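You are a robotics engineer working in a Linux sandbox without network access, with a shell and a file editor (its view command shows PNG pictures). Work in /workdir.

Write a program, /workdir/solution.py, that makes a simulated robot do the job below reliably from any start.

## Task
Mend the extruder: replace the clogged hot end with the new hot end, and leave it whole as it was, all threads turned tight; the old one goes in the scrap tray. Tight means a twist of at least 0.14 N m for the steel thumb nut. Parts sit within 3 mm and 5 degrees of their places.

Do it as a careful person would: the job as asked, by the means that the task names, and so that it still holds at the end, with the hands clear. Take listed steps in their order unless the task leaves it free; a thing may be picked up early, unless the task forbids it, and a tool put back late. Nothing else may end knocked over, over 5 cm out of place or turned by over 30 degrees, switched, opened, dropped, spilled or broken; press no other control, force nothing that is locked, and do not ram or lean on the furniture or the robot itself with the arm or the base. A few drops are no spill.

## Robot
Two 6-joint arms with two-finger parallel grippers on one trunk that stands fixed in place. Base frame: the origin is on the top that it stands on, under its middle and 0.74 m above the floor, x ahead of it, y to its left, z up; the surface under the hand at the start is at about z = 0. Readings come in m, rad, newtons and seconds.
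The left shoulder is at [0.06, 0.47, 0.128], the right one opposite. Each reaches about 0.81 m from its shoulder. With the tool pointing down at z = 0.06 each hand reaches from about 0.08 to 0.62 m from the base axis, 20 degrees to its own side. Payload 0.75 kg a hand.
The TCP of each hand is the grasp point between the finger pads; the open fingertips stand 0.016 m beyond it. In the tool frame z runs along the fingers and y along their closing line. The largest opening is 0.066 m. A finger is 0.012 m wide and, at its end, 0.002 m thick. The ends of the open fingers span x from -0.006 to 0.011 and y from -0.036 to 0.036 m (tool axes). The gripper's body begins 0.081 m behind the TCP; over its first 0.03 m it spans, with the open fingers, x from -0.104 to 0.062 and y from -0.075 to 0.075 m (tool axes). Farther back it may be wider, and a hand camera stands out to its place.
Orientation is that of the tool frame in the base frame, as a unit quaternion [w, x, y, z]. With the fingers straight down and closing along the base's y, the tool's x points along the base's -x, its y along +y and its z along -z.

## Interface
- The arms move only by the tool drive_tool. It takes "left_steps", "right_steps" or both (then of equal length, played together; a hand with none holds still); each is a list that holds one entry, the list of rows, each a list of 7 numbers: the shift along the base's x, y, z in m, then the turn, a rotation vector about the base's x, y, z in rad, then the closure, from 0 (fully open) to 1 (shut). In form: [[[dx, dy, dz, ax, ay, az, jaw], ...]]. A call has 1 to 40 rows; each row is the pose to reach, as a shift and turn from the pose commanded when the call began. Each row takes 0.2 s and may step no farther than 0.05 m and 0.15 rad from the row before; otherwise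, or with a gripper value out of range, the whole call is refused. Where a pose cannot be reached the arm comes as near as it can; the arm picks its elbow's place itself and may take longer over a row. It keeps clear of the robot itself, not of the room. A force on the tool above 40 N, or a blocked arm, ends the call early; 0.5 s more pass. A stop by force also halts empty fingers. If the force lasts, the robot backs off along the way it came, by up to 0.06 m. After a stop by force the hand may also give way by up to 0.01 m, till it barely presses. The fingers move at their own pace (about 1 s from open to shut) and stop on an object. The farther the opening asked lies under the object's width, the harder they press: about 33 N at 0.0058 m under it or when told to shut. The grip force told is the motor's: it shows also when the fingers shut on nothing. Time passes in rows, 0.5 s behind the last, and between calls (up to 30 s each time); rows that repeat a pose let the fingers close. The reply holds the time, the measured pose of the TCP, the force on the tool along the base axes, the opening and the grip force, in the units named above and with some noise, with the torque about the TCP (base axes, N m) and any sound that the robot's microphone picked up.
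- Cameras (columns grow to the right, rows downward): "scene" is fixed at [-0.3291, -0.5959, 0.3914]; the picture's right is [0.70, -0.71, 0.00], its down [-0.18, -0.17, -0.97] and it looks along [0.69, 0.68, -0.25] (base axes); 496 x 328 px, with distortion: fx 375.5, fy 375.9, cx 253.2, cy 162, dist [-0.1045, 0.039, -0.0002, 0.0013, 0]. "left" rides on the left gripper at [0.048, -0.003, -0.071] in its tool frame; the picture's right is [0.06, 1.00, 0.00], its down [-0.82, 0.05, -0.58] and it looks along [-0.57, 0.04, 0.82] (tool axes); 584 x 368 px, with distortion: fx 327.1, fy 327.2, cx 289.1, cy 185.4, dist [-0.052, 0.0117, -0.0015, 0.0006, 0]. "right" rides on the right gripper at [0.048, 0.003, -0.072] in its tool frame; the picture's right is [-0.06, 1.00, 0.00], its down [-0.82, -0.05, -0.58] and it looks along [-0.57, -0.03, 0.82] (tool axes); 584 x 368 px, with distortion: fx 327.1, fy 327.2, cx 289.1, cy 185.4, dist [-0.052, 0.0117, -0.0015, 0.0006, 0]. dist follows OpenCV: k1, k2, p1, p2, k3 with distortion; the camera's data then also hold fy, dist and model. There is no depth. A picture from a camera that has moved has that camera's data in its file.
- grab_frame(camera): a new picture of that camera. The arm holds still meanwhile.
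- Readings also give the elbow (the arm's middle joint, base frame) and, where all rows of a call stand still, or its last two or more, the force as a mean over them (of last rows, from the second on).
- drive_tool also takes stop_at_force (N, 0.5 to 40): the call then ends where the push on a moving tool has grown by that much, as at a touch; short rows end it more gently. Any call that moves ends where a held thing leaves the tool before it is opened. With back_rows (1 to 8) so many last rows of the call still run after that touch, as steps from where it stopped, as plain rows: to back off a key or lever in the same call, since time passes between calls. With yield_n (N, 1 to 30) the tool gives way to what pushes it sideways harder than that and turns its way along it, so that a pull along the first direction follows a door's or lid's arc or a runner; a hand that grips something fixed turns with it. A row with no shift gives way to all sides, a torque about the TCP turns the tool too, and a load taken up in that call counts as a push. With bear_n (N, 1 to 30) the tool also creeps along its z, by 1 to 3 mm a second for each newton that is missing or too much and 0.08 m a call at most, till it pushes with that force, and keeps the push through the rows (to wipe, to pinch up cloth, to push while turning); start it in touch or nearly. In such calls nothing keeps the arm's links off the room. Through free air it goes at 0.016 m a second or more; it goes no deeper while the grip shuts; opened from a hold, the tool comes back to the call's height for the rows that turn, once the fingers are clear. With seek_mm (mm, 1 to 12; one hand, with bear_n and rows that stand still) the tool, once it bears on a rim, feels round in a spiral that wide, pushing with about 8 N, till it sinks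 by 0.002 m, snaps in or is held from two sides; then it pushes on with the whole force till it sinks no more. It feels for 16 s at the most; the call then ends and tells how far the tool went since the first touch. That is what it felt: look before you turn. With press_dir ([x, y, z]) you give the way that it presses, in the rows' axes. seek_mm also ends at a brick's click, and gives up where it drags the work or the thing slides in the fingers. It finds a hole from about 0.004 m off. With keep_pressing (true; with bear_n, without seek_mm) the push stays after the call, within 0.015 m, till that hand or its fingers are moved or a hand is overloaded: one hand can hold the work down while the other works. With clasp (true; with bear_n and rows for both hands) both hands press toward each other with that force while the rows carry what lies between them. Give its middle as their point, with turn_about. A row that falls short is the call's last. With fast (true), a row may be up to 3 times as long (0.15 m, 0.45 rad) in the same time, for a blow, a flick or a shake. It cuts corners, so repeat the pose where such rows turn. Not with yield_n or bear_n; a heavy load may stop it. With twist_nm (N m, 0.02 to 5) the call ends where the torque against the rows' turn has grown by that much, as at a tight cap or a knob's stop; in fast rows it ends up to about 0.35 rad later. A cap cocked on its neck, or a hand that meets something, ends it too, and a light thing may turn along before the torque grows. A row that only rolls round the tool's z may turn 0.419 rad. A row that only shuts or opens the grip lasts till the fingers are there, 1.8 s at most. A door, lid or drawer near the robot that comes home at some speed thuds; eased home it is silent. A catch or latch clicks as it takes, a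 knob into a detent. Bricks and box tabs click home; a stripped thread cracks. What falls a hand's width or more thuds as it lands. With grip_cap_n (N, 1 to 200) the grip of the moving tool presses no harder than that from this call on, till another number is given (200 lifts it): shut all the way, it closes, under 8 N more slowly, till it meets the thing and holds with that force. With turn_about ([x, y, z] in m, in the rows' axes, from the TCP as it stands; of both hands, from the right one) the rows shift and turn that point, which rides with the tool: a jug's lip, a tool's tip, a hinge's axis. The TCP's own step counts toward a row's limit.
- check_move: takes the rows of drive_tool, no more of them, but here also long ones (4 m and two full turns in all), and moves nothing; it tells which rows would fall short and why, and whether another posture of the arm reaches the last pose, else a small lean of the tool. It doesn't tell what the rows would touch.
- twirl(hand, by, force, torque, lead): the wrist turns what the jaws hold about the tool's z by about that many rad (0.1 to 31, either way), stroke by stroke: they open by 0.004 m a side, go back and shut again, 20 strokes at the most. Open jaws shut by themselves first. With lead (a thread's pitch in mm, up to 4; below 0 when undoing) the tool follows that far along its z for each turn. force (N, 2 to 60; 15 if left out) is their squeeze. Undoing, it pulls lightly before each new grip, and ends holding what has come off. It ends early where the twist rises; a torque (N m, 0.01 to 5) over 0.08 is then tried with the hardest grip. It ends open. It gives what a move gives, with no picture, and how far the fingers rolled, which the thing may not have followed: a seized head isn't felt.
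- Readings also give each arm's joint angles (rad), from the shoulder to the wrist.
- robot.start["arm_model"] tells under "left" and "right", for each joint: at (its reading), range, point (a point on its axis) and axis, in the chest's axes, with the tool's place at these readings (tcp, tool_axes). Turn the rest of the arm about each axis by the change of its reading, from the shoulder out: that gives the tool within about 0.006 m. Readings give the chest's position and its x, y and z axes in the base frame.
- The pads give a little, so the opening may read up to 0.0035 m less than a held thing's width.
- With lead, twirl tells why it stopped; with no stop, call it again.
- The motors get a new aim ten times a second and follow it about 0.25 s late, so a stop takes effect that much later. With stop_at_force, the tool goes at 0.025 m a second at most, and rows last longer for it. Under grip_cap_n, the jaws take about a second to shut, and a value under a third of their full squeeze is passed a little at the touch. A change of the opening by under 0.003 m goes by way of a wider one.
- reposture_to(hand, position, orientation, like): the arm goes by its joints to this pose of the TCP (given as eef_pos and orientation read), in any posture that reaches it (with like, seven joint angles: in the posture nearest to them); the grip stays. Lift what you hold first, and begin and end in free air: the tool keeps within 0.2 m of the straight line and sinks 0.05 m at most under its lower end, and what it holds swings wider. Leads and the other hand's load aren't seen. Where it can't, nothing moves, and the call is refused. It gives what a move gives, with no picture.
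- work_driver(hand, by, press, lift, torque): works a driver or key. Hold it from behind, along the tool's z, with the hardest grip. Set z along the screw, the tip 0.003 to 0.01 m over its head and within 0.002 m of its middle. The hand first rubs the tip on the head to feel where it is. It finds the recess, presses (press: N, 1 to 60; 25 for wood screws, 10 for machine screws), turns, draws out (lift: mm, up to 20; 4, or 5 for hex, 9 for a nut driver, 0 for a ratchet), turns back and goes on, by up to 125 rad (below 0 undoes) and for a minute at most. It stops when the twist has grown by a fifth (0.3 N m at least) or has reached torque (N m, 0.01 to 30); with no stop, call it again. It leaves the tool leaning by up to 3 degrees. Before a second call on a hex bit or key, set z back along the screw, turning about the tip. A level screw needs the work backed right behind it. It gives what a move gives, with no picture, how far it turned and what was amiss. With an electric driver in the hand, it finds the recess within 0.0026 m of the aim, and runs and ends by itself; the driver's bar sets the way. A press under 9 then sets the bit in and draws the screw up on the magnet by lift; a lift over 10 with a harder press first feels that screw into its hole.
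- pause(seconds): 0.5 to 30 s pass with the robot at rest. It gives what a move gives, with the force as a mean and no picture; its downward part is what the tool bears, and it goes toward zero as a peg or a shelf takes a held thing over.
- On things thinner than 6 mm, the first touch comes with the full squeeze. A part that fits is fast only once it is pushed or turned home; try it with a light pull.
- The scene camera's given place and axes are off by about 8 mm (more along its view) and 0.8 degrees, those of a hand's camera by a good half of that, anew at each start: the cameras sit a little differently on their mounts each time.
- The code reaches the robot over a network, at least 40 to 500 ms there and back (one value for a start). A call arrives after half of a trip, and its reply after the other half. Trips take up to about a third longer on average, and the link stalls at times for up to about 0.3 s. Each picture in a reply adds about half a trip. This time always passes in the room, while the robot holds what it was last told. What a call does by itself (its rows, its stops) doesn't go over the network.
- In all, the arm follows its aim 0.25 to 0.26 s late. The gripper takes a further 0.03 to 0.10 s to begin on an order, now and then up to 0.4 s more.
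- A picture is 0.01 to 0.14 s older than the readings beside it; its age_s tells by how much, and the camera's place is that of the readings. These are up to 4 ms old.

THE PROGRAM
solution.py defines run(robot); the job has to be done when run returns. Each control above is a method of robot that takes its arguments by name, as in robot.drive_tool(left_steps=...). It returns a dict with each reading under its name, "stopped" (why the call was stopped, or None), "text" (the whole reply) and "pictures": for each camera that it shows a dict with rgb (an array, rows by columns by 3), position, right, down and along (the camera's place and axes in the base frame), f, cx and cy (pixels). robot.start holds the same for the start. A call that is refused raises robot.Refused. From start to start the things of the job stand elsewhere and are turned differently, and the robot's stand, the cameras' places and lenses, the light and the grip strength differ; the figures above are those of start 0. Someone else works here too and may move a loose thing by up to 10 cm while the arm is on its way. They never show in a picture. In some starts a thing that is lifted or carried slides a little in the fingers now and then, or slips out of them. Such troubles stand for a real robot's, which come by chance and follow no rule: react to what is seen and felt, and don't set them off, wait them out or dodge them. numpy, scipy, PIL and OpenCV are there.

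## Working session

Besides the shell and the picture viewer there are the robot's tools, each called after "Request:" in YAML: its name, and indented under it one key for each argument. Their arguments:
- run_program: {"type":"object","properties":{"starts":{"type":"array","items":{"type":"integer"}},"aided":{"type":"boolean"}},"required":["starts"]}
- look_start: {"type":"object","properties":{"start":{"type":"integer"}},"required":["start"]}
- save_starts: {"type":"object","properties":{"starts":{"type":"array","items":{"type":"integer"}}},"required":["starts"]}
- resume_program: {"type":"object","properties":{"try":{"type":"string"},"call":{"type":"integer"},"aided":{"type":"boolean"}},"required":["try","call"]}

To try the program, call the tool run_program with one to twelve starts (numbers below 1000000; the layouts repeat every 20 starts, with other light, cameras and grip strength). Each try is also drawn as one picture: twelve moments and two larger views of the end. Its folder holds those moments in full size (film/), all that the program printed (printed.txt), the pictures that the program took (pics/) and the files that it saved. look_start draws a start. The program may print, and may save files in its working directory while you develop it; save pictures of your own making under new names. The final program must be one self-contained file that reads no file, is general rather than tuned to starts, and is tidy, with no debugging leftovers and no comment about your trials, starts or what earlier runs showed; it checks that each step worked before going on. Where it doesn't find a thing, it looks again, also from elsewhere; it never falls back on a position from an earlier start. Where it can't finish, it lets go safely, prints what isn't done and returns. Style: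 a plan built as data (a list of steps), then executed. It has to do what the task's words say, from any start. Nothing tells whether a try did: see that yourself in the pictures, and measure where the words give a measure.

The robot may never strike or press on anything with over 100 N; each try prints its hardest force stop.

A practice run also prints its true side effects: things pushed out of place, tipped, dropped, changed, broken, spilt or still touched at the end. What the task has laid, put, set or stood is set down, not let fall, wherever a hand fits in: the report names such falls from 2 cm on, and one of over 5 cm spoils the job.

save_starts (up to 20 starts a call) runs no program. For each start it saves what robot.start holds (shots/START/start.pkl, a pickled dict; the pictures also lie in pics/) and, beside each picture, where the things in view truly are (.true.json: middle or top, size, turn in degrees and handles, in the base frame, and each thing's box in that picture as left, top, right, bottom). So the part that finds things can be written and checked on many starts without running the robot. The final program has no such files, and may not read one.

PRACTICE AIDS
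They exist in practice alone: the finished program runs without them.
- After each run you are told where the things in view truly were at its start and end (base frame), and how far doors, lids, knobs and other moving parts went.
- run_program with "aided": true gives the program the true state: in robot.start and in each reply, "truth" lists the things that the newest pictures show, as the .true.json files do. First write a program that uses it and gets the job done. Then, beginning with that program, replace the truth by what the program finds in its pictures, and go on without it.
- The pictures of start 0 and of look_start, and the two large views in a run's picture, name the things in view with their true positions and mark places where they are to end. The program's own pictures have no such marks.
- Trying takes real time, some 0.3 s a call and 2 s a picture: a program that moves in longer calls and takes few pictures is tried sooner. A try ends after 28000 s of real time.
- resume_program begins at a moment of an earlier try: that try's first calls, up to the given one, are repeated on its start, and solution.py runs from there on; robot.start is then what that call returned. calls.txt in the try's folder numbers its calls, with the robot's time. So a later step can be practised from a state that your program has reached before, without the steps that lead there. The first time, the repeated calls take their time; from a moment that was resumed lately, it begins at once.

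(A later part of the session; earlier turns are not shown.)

```bash
cd /workdir && cat src/d_vision.py
```

```text
# ---------------------------------------------------------------- seeing

COLOUR_SOFTNESS = np.array([0.2, 0.05, 0.06], np.float32)
BORDER = 14


def camera_pose(picture):
    return pose(picture["position"], square([picture["right"], picture["down"], picture["along"]]))


def blobs(mask, smallest, most=15):
    """The columns and rows of each patch in the mask, the largest first."""
    _, labels, stats, _ = cv2.connectedComponentsWithStats(mask.astype(np.uint8))
    order = [i for i in np.argsort(-stats[:, 4]) if i > 0 and stats[i, 4] >= smallest]
    return [np.argwhere(labels == i)[:, ::-1] for i in order[:most]]


class View:
    """A picture without distortion, and how well each pixel suits each material."""

    def __init__(self, picture):
        rgb = np.asarray(picture["rgb"])[:, :, :3]
        self.pose = camera_pose(picture)
        self.f = float(picture["f"])
        self.centre = np.array([picture["cx"], picture["cy"]], float) + BORDER
        self.size = np.array(rgb.shape[1::-1]) + 2 * BORDER
        lens = np.array([[self.f, 0, picture["cx"]], [0, picture.get("fy", self.f), picture["cy"]], [0, 0, 1]])
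        ideal = np.array([[self.f, 0, self.centre[0]], [0, self.f, self.centre[1]], [0, 0, 1]])
        mx, my = cv2.initUndistortRectifyMap(lens, np.array(picture.get("dist", np.zeros(5)), float), None, ideal,
                                             tuple(int(n) for n in self.size), cv2.CV_32FC1)
        self.valid = (mx > 1) & (my > 1) & (mx < rgb.shape[1] - 2) & (my < rgb.shape[0] - 2)
        self.rgb = cv2.remap(rgb.astype(np.float32), mx, my, cv2.INTER_CUBIC, borderMode=cv2.BORDER_REPLICATE)
        logs = np.log(np.maximum(cv2.GaussianBlur(self.rgb, (0, 0), 0.8), 0) + 8)
        tint = np.dstack([logs.mean(2), logs[..., 0] - logs[..., 1], logs[..., 2] - logs[..., 1]])
        green = (tint[..., 1] < -0.06) & (tint[..., 2] < -0.04) & (tint[..., 0] > 4) & self.valid
        self.tint = tint - (np.median(tint[green], 0) if green.sum() > 500 else np.float32(TABLE_TINT))
        self.suits = np.ones((HIDDEN + 1,) + self.valid.shape, np.float32)
        for material, (low, high) in COLOURS.items():
            excess = np.maximum(np.maximum(np.float32(low) - self.tint, self.tint - np.float32(high)), 0)
            self.suits[material] = np.exp(-0.5 * ((excess / COLOUR_SOFTNESS) ** 2).sum(2))

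    def project(self, points):
        p = carry(inverse(self.pose), points)
        return self.f * p[..., :2] / np.maximum(p[..., 2:], 0.004) + self.centre

    def rays(self, pixels):
        flat = (np.asarray(pixels, float) - self.centre) / self.f
        return np.concatenate([flat, np.ones_like(flat[..., :1])], -1) @ self.pose[:3, :3].T

    def on_level(self, pixels, height):
        rays, eye = self.rays(pixels), self.pose[:3, 3]
        return eye + rays * (height - eye[2]) / np.minimum(rays[..., 2:], -0.02)

    def lookup(self, pixels):
        """Whole-number columns and rows of pixels, and whether they lie in the picture."""
        x, y = np.moveaxis(np.clip(np.rint(pixels), 0, self.size - 1).astype(int), -1, 0)
        return x, y, self.valid[y, x]

    def shows(self, points, material):
        """How well the picture suits the material at these points, and whether they lie in it."""
        x, y, seen = self.lookup(self.project(points))
        suits = cv2.erode(self.suits[material], np.ones((3, 3), np.uint8))
        return suits[y, x], seen & (carry(inverse(self.pose), points)[..., 2] > 0.02)

    def in_sight(self, points, bodies):
        """Which of the points lie in the picture, and not behind the bodies."""
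        pixels, depth = self.project(points), carry(inverse(self.pose), points)[:, 2]
        return self.lookup(pixels)[2] & (depth > 0.02) & (self.cast(pixels, bodies)[0] > depth - 3 * MM)

    def cast(self, pixels, bodies):
        """Depth and material of what the bodies, (solids, pose) pairs, show at these pixels."""
        depth, material = np.full(len(pixels), np.inf), np.full(len(pixels), ANY)
        rays = self.rays(pixels)
        for solids, T in bodies:
            eye, local = carry(inverse(T), self.pose[:3, 3]), rays @ T[:3, :3]
            for solid in solids:
                corners = carry(T, solid.corners)
                near = np.arange(len(pixels))
                if carry(inverse(self.pose), corners)[:, 2].min() > 0.004:
                    box = self.project(corners)
                    near = near[((pixels >= box.min(0)) & (pixels <= box.max(0))).all(1)]
                d, m = solid.entry(eye, local[near])
                first = d < depth[near]
                depth[near[first]], material[near[first]] = d[first], m[first]
        return depth, material


class Outline:
    """Points along the visible edges of some bodies, with the material expected on each side."""

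    def __init__(self, view, bodies, others=(), spacing=3.0):
        points, along, source = [], [], []
        for b, (solids, T) in enumerate(bodies):
            eye = carry(inverse(T), view.pose[:3, 3])
            for s, solid in enumerate(solids):
                front = (solid.normals @ eye > solid.offsets)[solid.edge_faces]
                kinds = solid.material[solid.edge_faces]
                shown = np.flatnonzero((front[:, 0] != front[:, 1]) | front.all(1) & (kinds[:, 0] != kinds[:, 1]))
                ends = carry(T, solid.corners[solid.edges[shown]])
                drawn = view.project(ends)
                length = np.minimum(np.linalg.norm(drawn[:, 1] - drawn[:, 0], axis=1), 900)
                reach = np.cumsum(length)
                marks = np.arange(spacing / 2, length.sum(), spacing)
                edge = np.minimum(np.searchsorted(reach, marks), len(reach) - 1)
                part = 1 - (reach[edge] - marks) / length[edge]
                points.append(ends[edge, 0] + part[:, None] * (ends[edge, 1] - ends[edge, 0]))
                along.append(ends[edge, 1] - ends[edge, 0])
                source.append(np.c_[np.full(len(edge), b), np.full(len(edge), s), shown[edge], part])
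        points, along, source = np.vstack(points), np.vstack(along), np.vstack(source)
        depth = carry(inverse(view.pose), points)[:, 2]
        pixels = view.project(points)
        keep = (depth > 0.015) & view.lookup(pixels)[2]
        points, along, source, depth, pixels = (a[keep] for a in (points, along, source, depth, pixels))
        step = view.project(points + along * 0.01) - pixels
        normals = np.c_[step[:, 1], -step[:, 0]] / np.maximum(np.linalg.norm(step, axis=1), 1e-9)[:, None]
        probes = (pixels + np.array([-0.3, 0.3, -2.2, 2.2])[:, None, None] * normals).reshape(-1, 2)
        hit, kind = (a.reshape(4, -1) for a in view.cast(probes, list(bodies) + list(others)))
        keep = ((hit[:2].min(0) > depth - 1.5 * MM) & (np.abs(hit[:2] - depth).min(0) < 4 * MM)
                & (kind[0] != kind[1]) & (kind[:2] == kind[2:]).all(0) & (kind != HIDDEN).all(0))
        self.points, self.normals, self.sides, self.source = points[keep], normals[keep], kind[2:, keep], source[keep]

    def thinned(self, count):
        thin, every = copy(self), max(1, len(self.points) // count)
        thin.points, thin.normals, thin.sides = self.points[::every], self.normals[::every], self.sides[:, ::every]
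        return thin

    def agreement(self, view, pixels, offset=2.0):
        """How well the colours on both sides of the points suit, for pixels of shape (..., points, 2)."""
        x, y, seen = zip(*(view.lookup(pixels + sign * offset * self.normals) for sign in (-1, 1)))
        score = 1.0
        for here, there in ((0, 1), (1, 0)):
            own = view.suits[self.sides[here], y[here], x[here]]
            unlike = 1 - 0.75 * view.suits[self.sides[there], y[here], x[here]]
            score = score * np.where(self.sides[here] == ANY, unlike, own) * seen[here]
        return score

    def match(self, view, reach):
        """For each point, the likeliest edge in the picture within reach along its normal, and a weight."""
        pixels = view.project(self.points)
        steps = np.arange(-reach - 2, reach + 2.01, 0.5)
        line = pixels + steps[:, None, None] * self.normals
        tangent = self.normals[:, ::-1] * [-1, 1]
        colour = 0
        for slide in (-1.0, 0.0, 1.0):
            at = (line + slide * tangent).astype(np.float32)
            colour = colour + cv2.remap(view.rgb, at[..., 0], at[..., 1], cv2.INTER_LINEAR) / 3
        slope = np.linalg.norm(colour[4:] - colour[:-4], axis=2)
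        steps, line = steps[2:-2], line[2:-2]
        peak = np.zeros(slope.shape, bool)
        peak[1:-1] = (slope[1:-1] >= slope[:-2]) & (slope[1:-1] > slope[2:])
        strength = np.clip((slope - 6) / (slope + 20), 0, 1)
        score = peak * strength * (0.02 + self.agreement(view, line))
        best = np.clip((score * np.exp(-0.5 * (steps[:, None] / reach) ** 2)).argmax(0), 1, len(steps) - 2)
        column = np.arange(len(pixels))
        before, top, behind = (slope[best + i, column] for i in (-1, 0, 1))
        fine = np.clip(0.25 * (before - behind) / np.minimum(before - 2 * top + behind, -1e-6), -0.5, 0.5)
        found = pixels + (steps[best] + fine)[:, None] * self.normals
        return found, np.clip(score[best, column] * 2, 0, 1)


class Fit:
    """The motion that brings bodies onto their edges in the pictures, and how well they then match."""

    def __init__(self, twist, centre, covariance, share=0.0, count=0):
        self.twist, self.centre, self.covariance = twist, centre, covariance
        self.motion, self.share, self.count = nudge(twist, centre), share, count


def slide_into_place(view, outline, centre, deviation):
    """Coarse search: breeds twists, within the deviation, till the colours beside the edges suit best."""
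    outline = outline.thinned(160)
    arms = outline.points - centre

    def drawn(twists):
        return view.project(outline.points + twists[:, None, :3] + np.cross(twists[:, None, 3:], arms))

    gain = np.linalg.norm(drawn(np.eye(6) * 1e-4) - drawn(np.zeros((1, 6))), axis=2).mean(1) / 1e-4
    random = np.random.default_rng(0)
    kept = np.zeros((1, 6))
    twists = random.normal(size=(1500, 6)) * deviation * 1.2
    for offset in np.geomspace(np.clip((gain * deviation).max() / 2, 3, 9), 2.5, 5):
        twists = np.vstack([kept, twists])
        pixels = drawn(twists)
        score = (outline.agreement(view, pixels, offset) + outline.agreement(view, pixels, 2.5)).mean(1)
        kept = twists[np.argsort(-score * np.exp(-0.01 * ((twists / deviation) ** 2).sum(1)))[:20]]
        twists = np.repeat(kept, 20, 0) + random.normal(size=(400, 6)) * np.minimum(0.5 * offset / gain, 0.4 * deviation)
    return kept[0]


def fit_edges(views, bodies, centre, deviation, coarse=True, reaches=(8, 5, 3, 2, 2)):
    """Moves the bodies as one, by about the given deviation at most, till their edges match the views.

    views holds (view, bodies that hide them) pairs.
    """
    twist = np.zeros(6)

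    def outlines():
        motion = nudge(twist, centre)
        placed = [(solids, motion @ T) for solids, T in bodies]
        drawn = [(view, Outline(view, placed, others)) for view, others in views]
        return [(view, outline) for view, outline in drawn if len(outline.points) >= 8]

    drawn = outlines()
    if coarse and drawn:
        twist = slide_into_place(*drawn[0], centre, deviation)
        drawn = outlines()
    for reach in reaches:
        if not drawn:
            return Fit(np.zeros(6), centre, np.diag(deviation ** 2))
        start = nudge(twist, centre)
        matches = [outline.match(view, reach) for view, outline in drawn]
        for scale in (reach / 2, reach / 3, max(reach / 5, 0.5)):
            motion = nudge(twist, centre) @ inverse(start)
            rows, errors, weights = [], [], []
            for (view, outline), (found, weight) in zip(drawn, matches):
                points = carry(motion, outline.points)
                local = carry(inverse(view.pose), points)
                n = outline.normals
                pull = np.c_[n, -(n * local[:, :2]).sum(1) / local[:, 2]] * view.f / local[:, 2:] @ view.pose[:3, :3].T
                rows.append(np.c_[pull, np.cross(points - centre - twist[:3], pull)])
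                errors.append(((found - view.project(points)) * n).sum(1))
                weights.append(weight)
            rows, errors, weights = np.vstack(rows), np.hstack(errors), np.hstack(weights)
            trust = weights / (1 + (errors / scale) ** 2) ** 2 / (2.5 * scale) ** 2
            information = (rows.T * trust) @ rows + np.diag(deviation ** -2.0)
            twist = twist + np.linalg.solve(information, (rows.T * trust) @ errors - twist / deviation ** 2)
        drawn = outlines()
    good = (np.abs(errors) < 1.0) & (weights > 0.2)
    return Fit(twist, centre, np.linalg.inv(information), float(good.mean()), int(good.sum()))
```

```bash
cd /workdir && cat src/e_arm.py
```

```text
# ---------------------------------------------------------------- the arms

JOINTS = [0, 1, 3, 4, 5, 6]
PLAY = np.array([3.0, 12.5, 6.5, 2.5, 3.5, 2.5]) * 1e-3    # how far a joint trails its command, in rad
FINE = [1, 3, 4, 5]
FRICTION = np.array([24.0, 24.0, 11.0])                    # force readings beyond these, in N, mean a contact
FULL_OPENING = 66 * MM
DOWN = np.diag([-1.0, 1.0, -1.0])


class Trouble(Exception):
    """A step didn't work."""


def screws(axes, points, centre):
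    """How the centre shifts and turns, in columns, with a turn about each of these lines."""
    return np.vstack([np.cross(axes, centre - points).T, axes.T])


class Chain:
    """The kinematics of an arm, in the base frame. The last joint counts as turning about the tool's z."""

    def __init__(self, model, chest):
        self.tool = chest @ pose(model["tcp"], square(model["tool_axes"]))
        self.points = carry(chest, np.array(model["point"])[JOINTS])
        axes = np.array([chest[:3, :3] @ unit(model["axis"][j]) for j in JOINTS])
        self.signs = np.r_[np.ones(5), np.sign(axes[5] @ self.tool[:3, 2])]
        self.axes, self.start = axes * self.signs[:, None], np.array(model["at"])[JOINTS] * self.signs
        self.limits = np.sort(np.array(model["range"])[JOINTS] * self.signs[:, None])

    def forward(self, q):
        """The tool's pose, and a point on and the direction of each joint's axis."""
        R, t, points, axes = np.eye(3), np.zeros(3), np.empty((6, 3)), np.empty((6, 3))
        for i in range(6):
            points[i], axes[i] = R @ self.points[i] + t, R @ self.axes[i]
            R = R @ rot(self.axes[i] * (q[i] - self.start[i]))
            t = points[i] - R @ self.points[i]
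        return pose(t, R) @ self.tool, points, axes

    def solve(self, T, q):
        """The joint angles next to q that give this pose, or None."""
        for _ in range(30):
            now, points, axes = self.forward(q)
            error = between(now, T)
            if np.abs(error).max() < 1e-5:
                return q
            J = screws(axes, points, now[:3, 3])
            step = np.linalg.solve(J.T @ J + 1e-6 * np.eye(6), J.T @ error)
            q = q + step / max(1.0, np.abs(step).max() / 0.5)
        return None

    def posture(self, T):
        """The joint angles for this pose with the elbow up and the wrist bent down, or None."""
        wrist = carry(T, [0, 0, -norm(self.tool[:3, 3] - self.points[4])])
        swing = wrap(heading(wrist - self.points[1]) - heading(self.points[4] - self.points[1]))
        q = np.array([self.start[0] + swing * self.axes[0, 2], 0.0, 1.4, 0.0, 1.4, 0.0])
        now, _, axes = self.forward(q)
        q[5] = between(now, T)[3:] @ axes[5]
        q = self.solve(T, q)
        if q is not None and wrap(q[4]) < 0:
            q = np.r_[q[:3], q[3] + np.pi, -q[4], q[5] + np.pi]
        return None if q is None else wrap(q)

    def ease(self, q):
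        """Positive where the joints are clear of their stops, the elbow is bent and the wrist is not straight."""
        return min(np.minimum(q - self.limits[:, 0], self.limits[:, 1] - q).min() - 0.04, q[2] - 0.35, q[4] - 0.3)


class Calibration:
    """Each arm's joint offsets and camera mount, and the base's place beside the stand, as all sightings have them.

    The stand's frame is the frame of the whole job: x across it, y along it, z up from the table.
    A sighting compares a camera's pose, as a picture shows it, with camera(centre), which gives
    that pose as the state has it and how it shifts and turns about the centre with each part of the state.
    """

    def __init__(self):
        arm = np.r_[np.array([1.5, 1.5, 1.5, 3, 3, 3]) * DEG, spread(4.5, 0.45)]
        self.prior = np.diag(np.r_[arm, arm, 3.0, 3.0, 3.0] ** -2)
        self.state, self.covariance, self.sightings = np.zeros(27), np.linalg.inv(self.prior), []

    def base(self):
        return pose([*self.state[24:26], 0], rot(self.state[26] * UP))

    def doubt(self, camera, centre):
        rates = camera(centre)[1]
        return np.sqrt(np.diag(rates @ self.covariance @ rates.T))

    def learn(self, camera, shown, fit, floor):
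        self.sightings.append((camera, shown, fit.centre, np.linalg.inv(fit.covariance + np.diag(floor ** 2))))
        for _ in range(12):
            information, pull = self.prior.copy(), -self.prior @ self.state
            for camera, shown, centre, weight in self.sightings:
                expected, rates = camera(centre)
                motion = shown @ inverse(expected)
                error = np.r_[carry(motion, centre) - centre, rotvec(motion[:3, :3])]
                trust = rates.T @ weight / np.sqrt(1 + error @ weight @ error / 8)
                information, pull = information + trust @ rates, pull + trust @ error
            self.covariance = np.linalg.inv(information)
            self.state = self.state + self.covariance @ pull
            if pull @ self.covariance @ pull < 0.05:
                break


class Hand:
    """An arm with its gripper and camera. Joint angles are as read; poses are true ones, in the stand's frame."""

    def __init__(self, robot, side, calibration):
        start = robot.start
        self.robot, self.side, self.calibration = robot, side, calibration
        self.first = 0 if side == "left" else 12
        self.outward = 1 if side == "left" else -1
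        self.chain = Chain(start["arm_model"][side], pose(start["chest position"], square(start["chest axes"])))
        self.given_mount = inverse(self.chain.tool) @ camera_pose(start["pictures"][side])
        self.q, self.closure, self.load, self.parked = self.chain.start, 0.0, None, False
        self.blank = View(start["pictures"][side])
        self.read(start)
        commanded = self.chain.tool.copy()
        if norm(rotvec(commanded[:3, :3] @ DOWN)) < 3 * DEG:
            commanded[:3, :3] = DOWN
        self.aim, self.sag = self.q, self.chain.solve(commanded, self.q) - self.q

    def axes(self, q):
        """The tool's pose, and a point on and the direction of each joint's axis."""
        base = self.calibration.base()
        tool, points, axes = self.chain.forward(q + self.calibration.state[self.first:self.first + 6])
        return base @ tool, carry(base, points), axes @ base[:3, :3].T

    def tool(self, q=None):
        return self.axes(self.q if q is None else q)[0]

    def skeleton(self, q):
        """Where the shoulder, the elbow and the wrist are."""
        return self.axes(q)[1][[1, 2, 4]]

    def mount(self):
        return moved(self.given_mount, self.calibration.state[self.first + 6:self.first + 12])

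    def camera_on_tool(self, tool, centre):
        """The camera, in the sense of Calibration, on a tool of known pose."""
        eye, rates = tool @ self.mount(), np.zeros((6, 27))
        rates[:3, self.first + 6:self.first + 9] = tool[:3, :3]
        rates[:, self.first + 9:self.first + 12] = screws(tool[:3, :3].T, eye[:3, 3], centre)
        return eye, rates

    def camera_on_arm(self, q, centre):
        """The camera, in the sense of Calibration, at these joint angles."""
        tool, points, axes = self.axes(q)
        eye, rates = self.camera_on_tool(tool, centre)
        rates[:, self.first:self.first + 6] = screws(axes, points, centre)
        rates[:, 24:] = np.c_[np.eye(6, 2), screws(UP[None], self.calibration.base()[:3, 3], centre)]
        return eye, rates

    def joints(self, T, near=None, least=0.0):
        """The readings at which the tool has the pose T, or None where that is not within easy reach."""
        offsets, T = self.calibration.state[self.first:self.first + 6], inverse(self.calibration.base()) @ T
        q = self.chain.posture(T) if near is None else self.chain.solve(T, near + offsets)
        return q - offsets if q is not None and self.chain.ease(q - offsets) > least else None

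    def line(self, T, start=None, step=8 * MM):
        """Joint angles along the straight way to the pose T, or None."""
        path = [self.q if start is None else start]
        origin, least = self.tool(path[0]), min(self.chain.ease(path[0]), 0.0) - 0.03
        way = between(origin, T)
        for part in np.linspace(0, 1, 2 + int(max(norm(way[:3]) / step, norm(way[3:]) / 0.12)))[1:]:
            path.append(self.joints(moved(origin, way * part), path[-1], least))
            if path[-1] is None:
                return None
        return path[1:]

    def read(self, reply):
        w, x, y, z = reply[self.side + "_orientation"]
        T = pose(reply[self.side + "_eef_pos"], Rotation.from_quat([x, y, z, w]).as_matrix())
        rough = np.array(reply[self.side + "_joint angles"])[JOINTS] * self.chain.signs
        q = self.chain.solve(T, rough)
        self.q, self.opening = rough if q is None else q, reply[self.side + "_gripper_width"]
        self.force = np.array(reply[self.side + "_force"])
        return reply

    def send(self, aims, closure=None, **options):
        """Commands these joint angles, one set to a row; tells whether all were run or an option stopped them."""
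        self.closure, self.parked = self.closure if closure is None else closure, False
        for first in range(0, len(aims), 40):
            origin = self.chain.forward(self.aim + self.sag)[0]
            rows = [[*map(float, between(origin, self.chain.forward(aim + self.sag)[0])), self.closure]
                    for aim in aims[first:first + 40]]
            reply = self.read(self.robot.drive_tool(**{self.side + "_steps": [rows]}, **options))
            stop = reply["stopped"] or ("out of reach" if "out of reach" in reply["text"] else "")
            self.aim = self.q - self.sag if stop else aims[first + len(rows) - 1]
            if stop and "torque" not in stop:
                raise Trouble("the " + self.side + " arm stopped: " + stop)
            if self.load and self.opening < self.load.grip.width - 5 * MM:
                part = self.let_go()
                part.found = False
                raise Trouble("the " + part.name + " slipped out of the fingers")
            if stop:
                return False
        return True

    def let_go(self):
        """Notes that the part in the hand stays where it is now."""
        part, self.load = self.load, None
        part.pose, part.holder = self.tool() @ part.pose, None
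        return part

    def follow(self, path, free=True):
        """Moves through the joint angles of the path, with each joint led by its play.

        In free air the command then stands in the middle of the play, wherever the arm has got to.
        """
        aims, side, last = [], np.zeros(6), self.q if free else self.aim
        for q in path:
            moving = np.abs(q - last) > 0.0006
            side, last = np.where(moving, np.sign(q - last), side), np.where(moving, q, last)
            aims.append(q + side * PLAY)
        self.send(self.in_steps([self.aim] + aims) + [aims[-1]] * 2 + [path[-1]])
        if free:
            if norm(self.force / FRICTION) > 1 and norm(between(self.tool(), self.tool(self.aim))[:3]) > 2 * MM:
                self.relax()
                raise Trouble("the " + self.side + " hand met something")
            self.aim, self.sag = self.q, self.sag + self.aim - self.q

    def straight(self, T, free=True):
        path = self.line(T)
        if path is None:
            raise Trouble("the " + self.side + " arm cannot move straight there")
        self.follow(path, free)

    def creep(self, T, slack=5 * MM, step=8 * MM):
        """Goes straight to T in short moves till the tool is held up; gives the distance that is left."""
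        path, way = self.line(T, step=step), unit(T[:3, 3] - self.tool()[:3, 3])
        if path is None:
            raise Trouble("the " + self.side + " arm cannot move straight there")
        for q in path:
            self.follow([q], free=False)
            #DEV note('   creep', mmdeg(between(self.tool(), self.tool(self.aim))))
            if between(self.tool(), self.tool(self.aim))[:3] @ way > slack or norm(self.force / FRICTION) > 1:
                break
        return between(self.tool(), T)[:3] @ way

    def in_steps(self, aims):
        """The same way, with more rows where one would be too long."""
        poses, rows = [self.chain.forward(q)[0] for q in aims], []
        for a, b, A, B in zip(aims, aims[1:], poses, poses[1:]):
            way = between(A, B)
            n = 1 + int(max(norm(way[:3]) / 0.035, norm(way[3:]) / 0.125, np.abs(b - a).max() / 0.16))
            rows += [a + (b - a) * k / n for k in range(1, n + 1)]
        return rows

    def rates(self, point):
        """How a point that rides on the tool shifts and turns with each joint."""
        tool, points, axes = self.axes(self.q)
        return screws(axes, points, carry(tool, point))

    def settle(self, T, point=(0, 0, 0), within=0.4 * MM, tries=10):
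        """Corrects the pose in free air, and gives the error that is left at this point of the tool.

        The last millimetres are left to the shoulder and the wrist, while friction holds the other joints still.
        """
        point, scale, sag = np.asarray(point, float), np.array([1, 1, 0.4, 0, 0, 0.05]), self.sag
        for attempt in range(tries + 1):
            error = between(self.tool() @ pose(point), T @ pose(point))
            #DEV note('   settle', mmdeg(error))
            upright = norm(error[3:5]) < (0.7 + 0.15 * attempt) * DEG
            if upright and norm(error * scale) < within or attempt == tries:
                return error
            rates, step = self.rates(point)[:, FINE] * scale[:, None], np.zeros(6)
            step[FINE] = np.linalg.solve(rates.T @ rates + 1e-4 * np.eye(4), rates.T @ (error * scale))
            step[FINE] *= np.linalg.norm(rates, axis=0) * np.abs(step[FINE]) > 0.45 * within
            try:
                if norm(error[:3]) > 3 * MM or not upright or np.abs(step).max() > 1.5 * DEG:
                    self.straight(T)
                else:
                    self.follow([self.q + 0.8 * step])
            except Trouble:
                self.aim, self.sag = self.aim + self.sag - sag, sag
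                raise

    def spin(self, angle, point, rise=0.0, step=0.38, **options):
        """Rolls the tool about its z through a point of it; anticlockwise, seen from the wrist, if positive."""
        start, aims = self.chain.forward(self.aim + self.sag)[0], [self.aim]
        for part in np.linspace(0, 1, 2 + int(abs(angle) / step))[1:]:
            T = start @ nudge(np.array([0, 0, -rise, 0, 0, -angle]) * part, np.asarray(point, float))
            aims.append(self.chain.solve(T, aims[-1] + self.sag) - self.sag)
        return self.send(aims[1:], **options)

    def lean(self, rise):
        """Commands the tool up or down by the shoulder alone; gives how far it stays behind."""
        step, height = np.zeros(6), self.tool()[2, 3] + rise
        step[1] = rise / self.rates(np.zeros(3))[2, 1]
        aim = np.where(step == 0, self.aim, self.q + step + np.sign(step) * PLAY)
        self.send(self.in_steps([self.aim, (self.aim + aim) / 2, aim, aim]))
        return (height - self.tool()[2, 3]) * np.sign(rise)

    def relax(self):
        """Takes the push off whatever the tool touches."""
        self.send(self.in_steps([self.aim, self.q]))

    def set_opening(self, opening):
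        closure = float(np.clip(1 - opening / FULL_OPENING, 0, 1))
        if closure != self.closure:
            self.send([self.aim] * 2, closure)

    def look(self):
        view = View(self.robot.grab_frame(camera=self.side)["pictures"][self.side])
        q = self.chain.solve(view.pose @ inverse(self.given_mount), self.q)
        view.hand, view.q, view.opening = self, self.q if q is None else q, self.opening
        return self.place(view)

    def imagine(self, q):
        """A view with the camera's place at these joint angles, to tell what it could show."""
        view = copy(self.blank)
        view.hand, view.q, view.opening = self, q, self.opening if self.load else FULL_OPENING
        return self.place(view)

    def place(self, view):
        """Gives the view the pose that the calibration now says."""
        view.tool = self.tool(view.q)
        view.pose = view.tool @ self.mount()
        return view
```

```bash
cd /workdir && cat src/f_scene.py
```

```text
# ---------------------------------------------------------------- the things on the table

PAD = np.array([2.5, 0.72, 14.0]) * MM         # where the finger pads meet a part, in the tool's frame
DEEP_PAD = np.array([3.4, 0.72, 11.0]) * MM
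STAND_MIDDLE = 90 * MM * UP
TURNS = [place_mm(0, 0, 0, yaw) for yaw in range(0, 360, 15)]
CELL = 5 * MM                                  # the table is mapped in cells, 0.6 m to each side of the stand
CELLS = np.moveaxis(np.mgrid[-120:121, -120:121, 0:1][..., 0], 0, -1) * CELL
LYING = place_mm(0, 0, 0, pitch=-82.5)         # a hot end that rests on its collar and its heater


class Grip:
    """A way to hold a part; pose is the tool's, in the part's frame."""

    def __init__(self, point, width, opening, yaw=0, tilt=0, roll=0, pad=PAD, cost=0.0):
        self.pose = place_mm(*point, yaw, tilt) @ pose(axes=DOWN) @ place_mm(0, 0, 0, roll) @ pose(-pad)
        self.width, self.opening, self.cost = width * MM, opening * MM, cost


class Thing:
    """A thing on the table. Its pose is in the stand's frame or, while it is held, in the tool's."""

    def __init__(self, name, solids, T=None, rests=(np.eye(4),)):
        self.name, self.solids, self.pose, self.found, self.holder = name, solids, T, T is not None, None
        self.points = cloud(solids, 4 * MM)
        self.box = np.array([self.points.min(0), self.points.max(0)])
        self.middle = self.box.mean(0)
        self.rests = [shifted(rest, -carry(rest, self.points)[:, 2].min() * UP) for rest in rests]

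    def where(self):
        return self.pose if self.holder is None else self.holder.tool() @ self.pose

    def centre(self):
        return carry(self.where(), self.middle)

    def gap(self, points, reach=0.1):
        """About how far each point is from the thing, up to the reach."""
        local = carry(inverse(self.where()), points)
        near = np.maximum(self.box[0] - local, local - self.box[1]).max(1) < reach
        gaps = np.full(len(points), np.inf)
        if near.any():
            gaps[near] = np.min([solid.gap(local[near]) for solid in self.solids], 0)
        return np.minimum(gaps, reach)


class Part(Thing):
    """A part of the extruder. It is free of its seat once it has risen by the given height."""

    def __init__(self, name, solids, seat, rise, grips, round_=False, in_hand=None, **rest):
        super().__init__(name, solids, **rest)
        self.in_hand = in_hand or solids
        self.seat, self.rise, self.grips, self.round = seat, rise * MM, grips, round_
        self.grip, self.twist = None, 0.0

    def turned(self, T):
        """The poses that look the same as T and that it may be gripped in."""
        return [T @ turn for turn in TURNS] if self.round else [T]

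    def off_seat(self):
        """Shift and turn from the seat to the part; the turn of a round one about its axis doesn't count."""
        T = self.where()
        return np.r_[T[:3, 3] - self.seat[:3, 3], np.cross(UP, T[:3, 2])] if self.round else between(self.seat, T)

    def near_seat(self):
        return norm(self.off_seat()[:2]) < 6 * MM and -6 * MM < self.off_seat()[2] < self.rise


def nut(name, stud):
    return Part(name, NUT, place_mm(*stud, 98), STUD_TOP - 98, [Grip((0, 0, 4), 18.5, 32)], True)


def hot_end_part(name, solids, in_hand=None):
    grips = [Grip((0, 0, 14), 11, 30, tilt=tilt, pad=DEEP_PAD, cost=abs(tilt - 60) / 10) for tilt in (65, 57, 49)]
    return Part(name, solids, place_mm(*SOCKET, 80), 59.5, grips, True, in_hand, rests=[LYING])


def seen_as(material, views):
    """The cells of the table where any of the views shows this material."""
    return np.any([(suits > 0.6) & seen for suits, seen in (view.shows(CELLS, material) for view in views)], 0)


class Scene:
    """What is known of the hands and of the things around them."""

    def __init__(self, robot):
        self.robot, self.calibration = robot, Calibration()
        self.hands = [Hand(robot, side, self.calibration) for side in ("right", "left")]
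        self.parts = {part.name: part for part in (
            nut("right nut", STUDS[0]), nut("left nut", STUDS[1]),
            Part("motor unit", MOTOR, place_mm(0, 0, 92), STUD_TOP - 92,
                 [Grip((10, 0, 27), 34, 50, yaw) for yaw in (0, 180)]),
            Part("clamp plate", PLATE, place_mm(-2, 0, 80), STUD_TOP - 80,
                 [Grip((0, 0, 5), 53.5, 66, yaw) for yaw in (90, 270)]),
            hot_end_part("clogged hot end", OLD_HOT_END), hot_end_part("new hot end", NEW_HOT_END, SHADED_HOT_END))}
        self.stand, self.rack, self.tray = Thing("stand", STAND), Thing("rack", RACK), Thing("tray", TRAY)
        self.own = [Thing("trunk", TRUNK), Thing("foot of an arm", ARM_FOOT), Thing("foot of an arm", ARM_FOOT)]
        self.things = [self.stand, self.rack, self.tray, *self.parts.values(), *self.own]
        self.untouched, self.room = True, None

    def bodies(self, view, but=()):
        """The known bodies that this view may show."""
        bodies = [(fingers(view.opening, margin=1.5), view.tool)]
        for thing in self.things:
            if thing.found and thing not in but:
                bodies.append((thing.solids, view.tool @ thing.pose if thing.holder is view.hand else thing.where()))
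        return bodies

    # Sightings that tell where the hand truly is

    def sight_fingers(self, view):
        """Learns from the fingers' edges how the camera sits on the hand; tells whether they were found."""
        camera, centre = partial(view.hand.camera_on_tool, view.tool), view.tool[:3, 3]
        doubt = self.calibration.doubt(camera, centre)
        fit = fit_edges([(view, [])], [(fingers(view.opening, FINGER), view.tool)], centre, doubt + spread(1, 0.2),
                        doubt[:3].max() > MM)
        #DEV note('fingers', view.hand.side, mmdeg(fit.twist), round(fit.share, 2), fit.count)
        found = fit.share > 0.7 and fit.count > 200
        if found:
            self.calibration.learn(camera, inverse(fit.motion) @ view.pose, fit, spread(0.3, 0.2))
            view.hand.place(view)
        return found

    def stand_fit(self, view, T, deviation):
        """Fits the stand near the pose T, together with the parts on it as long as none has been touched."""
        bodies = [(STAND, T)] + [(part.solids, T @ part.seat) for part in self.built()]
        others = self.bodies(view, [self.stand] + self.built())
        return fit_edges([(view, others)], bodies, carry(T, STAND_MIDDLE), deviation, deviation[:2].max() > 2.5 * MM)

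    def built(self):
        return [part for part in self.parts.values() if self.untouched and part.name != "new hot end"]

    def sight_stand(self, view, guess=None):
        """Learns from the stand's edges where the camera truly was; tells whether they were found."""
        camera = partial(view.hand.camera_on_arm, view.q)
        if guess is None:
            guess, deviation = np.eye(4), 2 * self.calibration.doubt(camera, STAND_MIDDLE) + spread(1.5, 0.7)
        else:
            deviation = spread(2, 1)
        view.pose, view.tool = inverse(guess) @ view.pose, inverse(guess) @ view.tool
        fit = self.stand_fit(view, np.eye(4), deviation)
        #DEV note('stand', view.hand.side, mmdeg(fit.twist), 'sd', mmdeg(np.sqrt(np.diag(fit.covariance))), round(fit.share, 2), fit.count)
        found = fit.share > 0.55 and fit.count > 70
        if found:
            self.calibration.learn(camera, inverse(fit.motion) @ view.pose, fit, spread(0.15, 0.08))
        view.hand.place(view)
        return found

    def spot_extruder(self, view):
        """The stand's pose as this view has it, found from the blue knob on the motor unit, or None."""
        knob = carry(self.parts["motor unit"].seat, np.array(KNOB) * MM)
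        best, found = 0, None
        for pixels in blobs((view.suits[BLUE] > 0.5) & view.valid, 12):
            at = view.on_level(pixels.mean(0), knob[2])
            width = np.sqrt(len(pixels)) * norm(at - view.pose[:3, 3]) / view.f
            if not 4 * MM < width < 13 * MM:
                continue
            for turn in np.array([0, 25, -25]) * DEG:
                T = pose(at - rot(turn * UP) @ knob, rot(turn * UP))
                fit = self.stand_fit(view, T, spread([3, 3, 12], [4, 4, 6]))
                #DEV note('  knob', at.round(3), round(width / MM, 1), turn, mmdeg(fit.twist), round(fit.share, 2), fit.count)
                if fit.share > 0.55 and fit.count > max(best, 120):
                    best, found = fit.count, fit.motion @ T
                    break
        return found

    # Finding things

    def take_frame(self, T):
        """Makes the frame of the stand, which stands at T, the frame of the job."""
        base = inverse(T) @ self.calibration.base()
        self.calibration.state[24:] = [base[0, 3], base[1, 3], heading(base[:3, 0])]
        self.stand.pose, self.stand.found = np.eye(4), True
        for part in self.built():
            part.pose, part.found = part.seat, True
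        self.place_robot()

    def place_robot(self):
        """Puts the trunk and the feet of the arms where the calibration now has them."""
        for thing, place in zip(self.own, [np.zeros(3)] + [hand.chain.points[0] * [1, 1, 0] for hand in self.hands]):
            thing.pose, thing.found = self.calibration.base() @ pose(place), True

    def map_table(self, views):
        """Notes how far the bare table reaches round each cell."""
        bare = cv2.morphologyEx(seen_as(TABLE, views).astype(np.uint8), cv2.MORPH_OPEN, np.ones((3, 3), np.uint8))
        self.room = cv2.distanceTransform(bare, cv2.DIST_L2, 5) * CELL

    def spot_leaflet(self, views):
        """Finds the leaflet's foot, the longest straight line where paper begins behind the stand."""
        bare = self.room > 0
        rim = CELLS[seen_as(WHITE, views) & ~bare & np.roll(bare, 2, 0)]
        best = 40
        for yaw in range(-35, 36):
            T = place_mm(0, 0, 0, yaw)
            depth, along, _ = carry(inverse(T), rim).T
            for front in np.arange(0.04, 0.33, 3 * MM):
                near = (np.abs(depth - front - CELL) < CELL) & (rim[:, 0] < 0.36)
                if near.sum() > best:
                    best, foot = near.sum(), T @ pose([front, np.median(along[near]), 0])
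        if best > 40:
            along = np.arange(-LEAFLET_WIDTH, LEAFLET_WIDTH, 5.0)
            free = along[self.room_at(carry(foot, np.outer(along, [0, MM, 0]) + [0.02, 0, 0])) > 1.5 * CELL]
            ends = [max(free[free < 0], default=along[0]), min(free[free > 0], default=along[-1])]
            self.things.append(Thing("leaflet", leaflet(ends), foot))
            #DEV note('leaflet', best, show(inverse(self.calibration.base()) @ foot @ place_mm(LEAFLET_DEPTH / 2, np.mean(ends), 0)), np.diff(ends))

    def blind_spots(self):
        """Patches of the table, the nearest first, that neither were seen bare nor have a known thing on them."""
        cells = CELLS.reshape(-1, 3) + 2 * MM * UP
        clear = np.min([thing.gap(cells, reach=0.02) for thing in self.things if thing.found and not thing.holder], 0)
        unknown = (clear.reshape(self.room.shape) > CELL) & (self.room == 0)
        unknown = cv2.morphologyEx(unknown.astype(np.uint8), cv2.MORPH_OPEN, np.ones((2, 2), np.uint8))
        patches = [CELLS[patch[:, 1], patch[:, 0]] for patch in blobs(unknown, 8, 40) if len(patch) < 900]
        return sorted(patches, key=lambda patch: norm(patch.mean(0)))

    def room_at(self, points):
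        index = np.clip(np.rint(points[:, :2] / CELL).astype(int) + len(CELLS) // 2, 0, len(CELLS) - 1)
        return self.room[index[:, 0], index[:, 1]]

    def strangers(self, view, but):
        """The patches of this view that the known things don't explain, each with the height of what is under it."""
        y, x = np.mgrid[0:view.size[1]:2, 0:view.size[0]:2]
        pixels = np.c_[x.ravel(), y.ravel()]
        depth, material = view.cast(pixels, self.bodies(view, but) + [(TABLE_TOP, np.eye(4))])
        heights = (view.pose[2, 3] + view.rays(pixels)[:, 2] * np.minimum(depth, 2.0)).reshape(x.shape)
        odd = (view.suits[material.reshape(x.shape), y, x] < 0.25) & view.valid[y, x]
        odd = cv2.morphologyEx(odd.astype(np.uint8), cv2.MORPH_OPEN, np.ones((3, 3), np.uint8))
        odd = cv2.morphologyEx(odd, cv2.MORPH_CLOSE, np.ones((3, 3), np.uint8))
        return [(patch * 2, np.median(heights[patch[:, 1], patch[:, 0]])) for patch in blobs(odd, 25)]

    def likeness(self, view, thing, T, others):
        """How well the colours in the view suit the thing at this pose, and how much of it is in sight."""
        pixels = view.project(carry(T, thing.points[::1 + len(thing.points) // 250]))
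        depth, material = view.cast(pixels, [(thing.in_hand if thing.holder else thing.solids, T)])
        x, y, seen = view.lookup(pixels)
        hit = np.isfinite(depth) & (material != HIDDEN)
        seen = seen & hit & (view.cast(pixels, others)[0] > depth - 3 * MM)
        suits = np.where(material == ANY, 1 - view.suits[TABLE, y, x], view.suits[material, y, x])
        return (suits[seen].mean(), seen.sum() / hit.sum()) if seen.sum() > 10 else (0.0, 0.0)

    def match(self, view, thing, T, deviation):
        """How many edge points show the thing near T (0 if it isn't there), and its pose.

        For a held part the deviation is about the pads, along the tool's axes.
        """
        frame, solids, centre = np.eye(4), thing.solids, carry(T, thing.middle)
        if thing.holder:
            frame, solids, centre = inverse(view.tool), thing.in_hand, PAD
        local, others = copy(view), self.bodies(view, [thing])
        local.pose = frame @ view.pose
        fit = fit_edges([(local, [(body, frame @ B) for body, B in others])], [(solids, frame @ T)], centre, deviation)
        T = inverse(frame) @ fit.motion @ frame @ T
        alike = self.likeness(view, thing, T, others)[0]
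        #DEV note('match', thing.name, getattr(view, 'n', ''), mmdeg(fit.twist), 'sd', mmdeg(np.sqrt(np.diag(fit.covariance))), 'share %.2f' % fit.share, fit.count, 'alike %.2f' % alike)
        return fit.count * (fit.share > 0.45 and fit.count >= 20 and alike > (0.45 if thing.holder else 0.6)), T

    def search(self, views, thing):
        """Looks for the thing anywhere in these views; tells whether it was found."""
        guesses, size = [], np.sqrt(np.prod(np.sort(thing.box[1] - thing.box[0])[1:]))
        materials = np.unique(np.hstack([solid.material for solid in thing.solids]))
        length = thing.box[1] - thing.box[0]
        anchors = [thing.middle + part * length * UP for part in ((0, 0.2, -0.2) if length.argmax() == 2 else (0,))]
        for view in views:
            others = self.bodies(view, [thing])
            for pixels, level in self.strangers(view, [thing]):
                middle = pixels.mean(0)
                away = norm(view.on_level(middle, level + thing.middle[2]) - view.pose[:3, 3])
                colours = view.suits[materials[materials < ANY]][:, pixels[:, 1], pixels[:, 0]].max(0).mean()
                if away > 0.5 or colours < 0.3 or not 0.4 < 2 * np.sqrt(len(pixels)) * away / view.f / size < 1.6:
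                    continue
                tried = []
                for T, anchor in ((turn @ rest, anchor) for rest in thing.rests for turn in TURNS for anchor in anchors):
                    centre = carry(T, anchor)
                    T = shifted(T, view.on_level(middle, level + centre[2]) - centre)
                    alike, shown = self.likeness(view, thing, T, others)
                    tried.append((alike * np.sqrt(shown) - 0.4 * away, view, T))
                guesses += sorted(tried, key=lambda guess: -guess[0])[:2]
        for score, view, T in sorted((guess for guess in guesses if guess[0] > 0.25), key=lambda guess: -guess[0])[:8]:
            #DEV note('guess', thing.name, view.n, round(score, 2), show(T))
            count, T = self.match(view, thing, T, spread([size * 80 + 3, size * 80 + 3, 3], [3, 3, 9]))
            if count:
                thing.pose, thing.found = T, True
                return True
        return False
```

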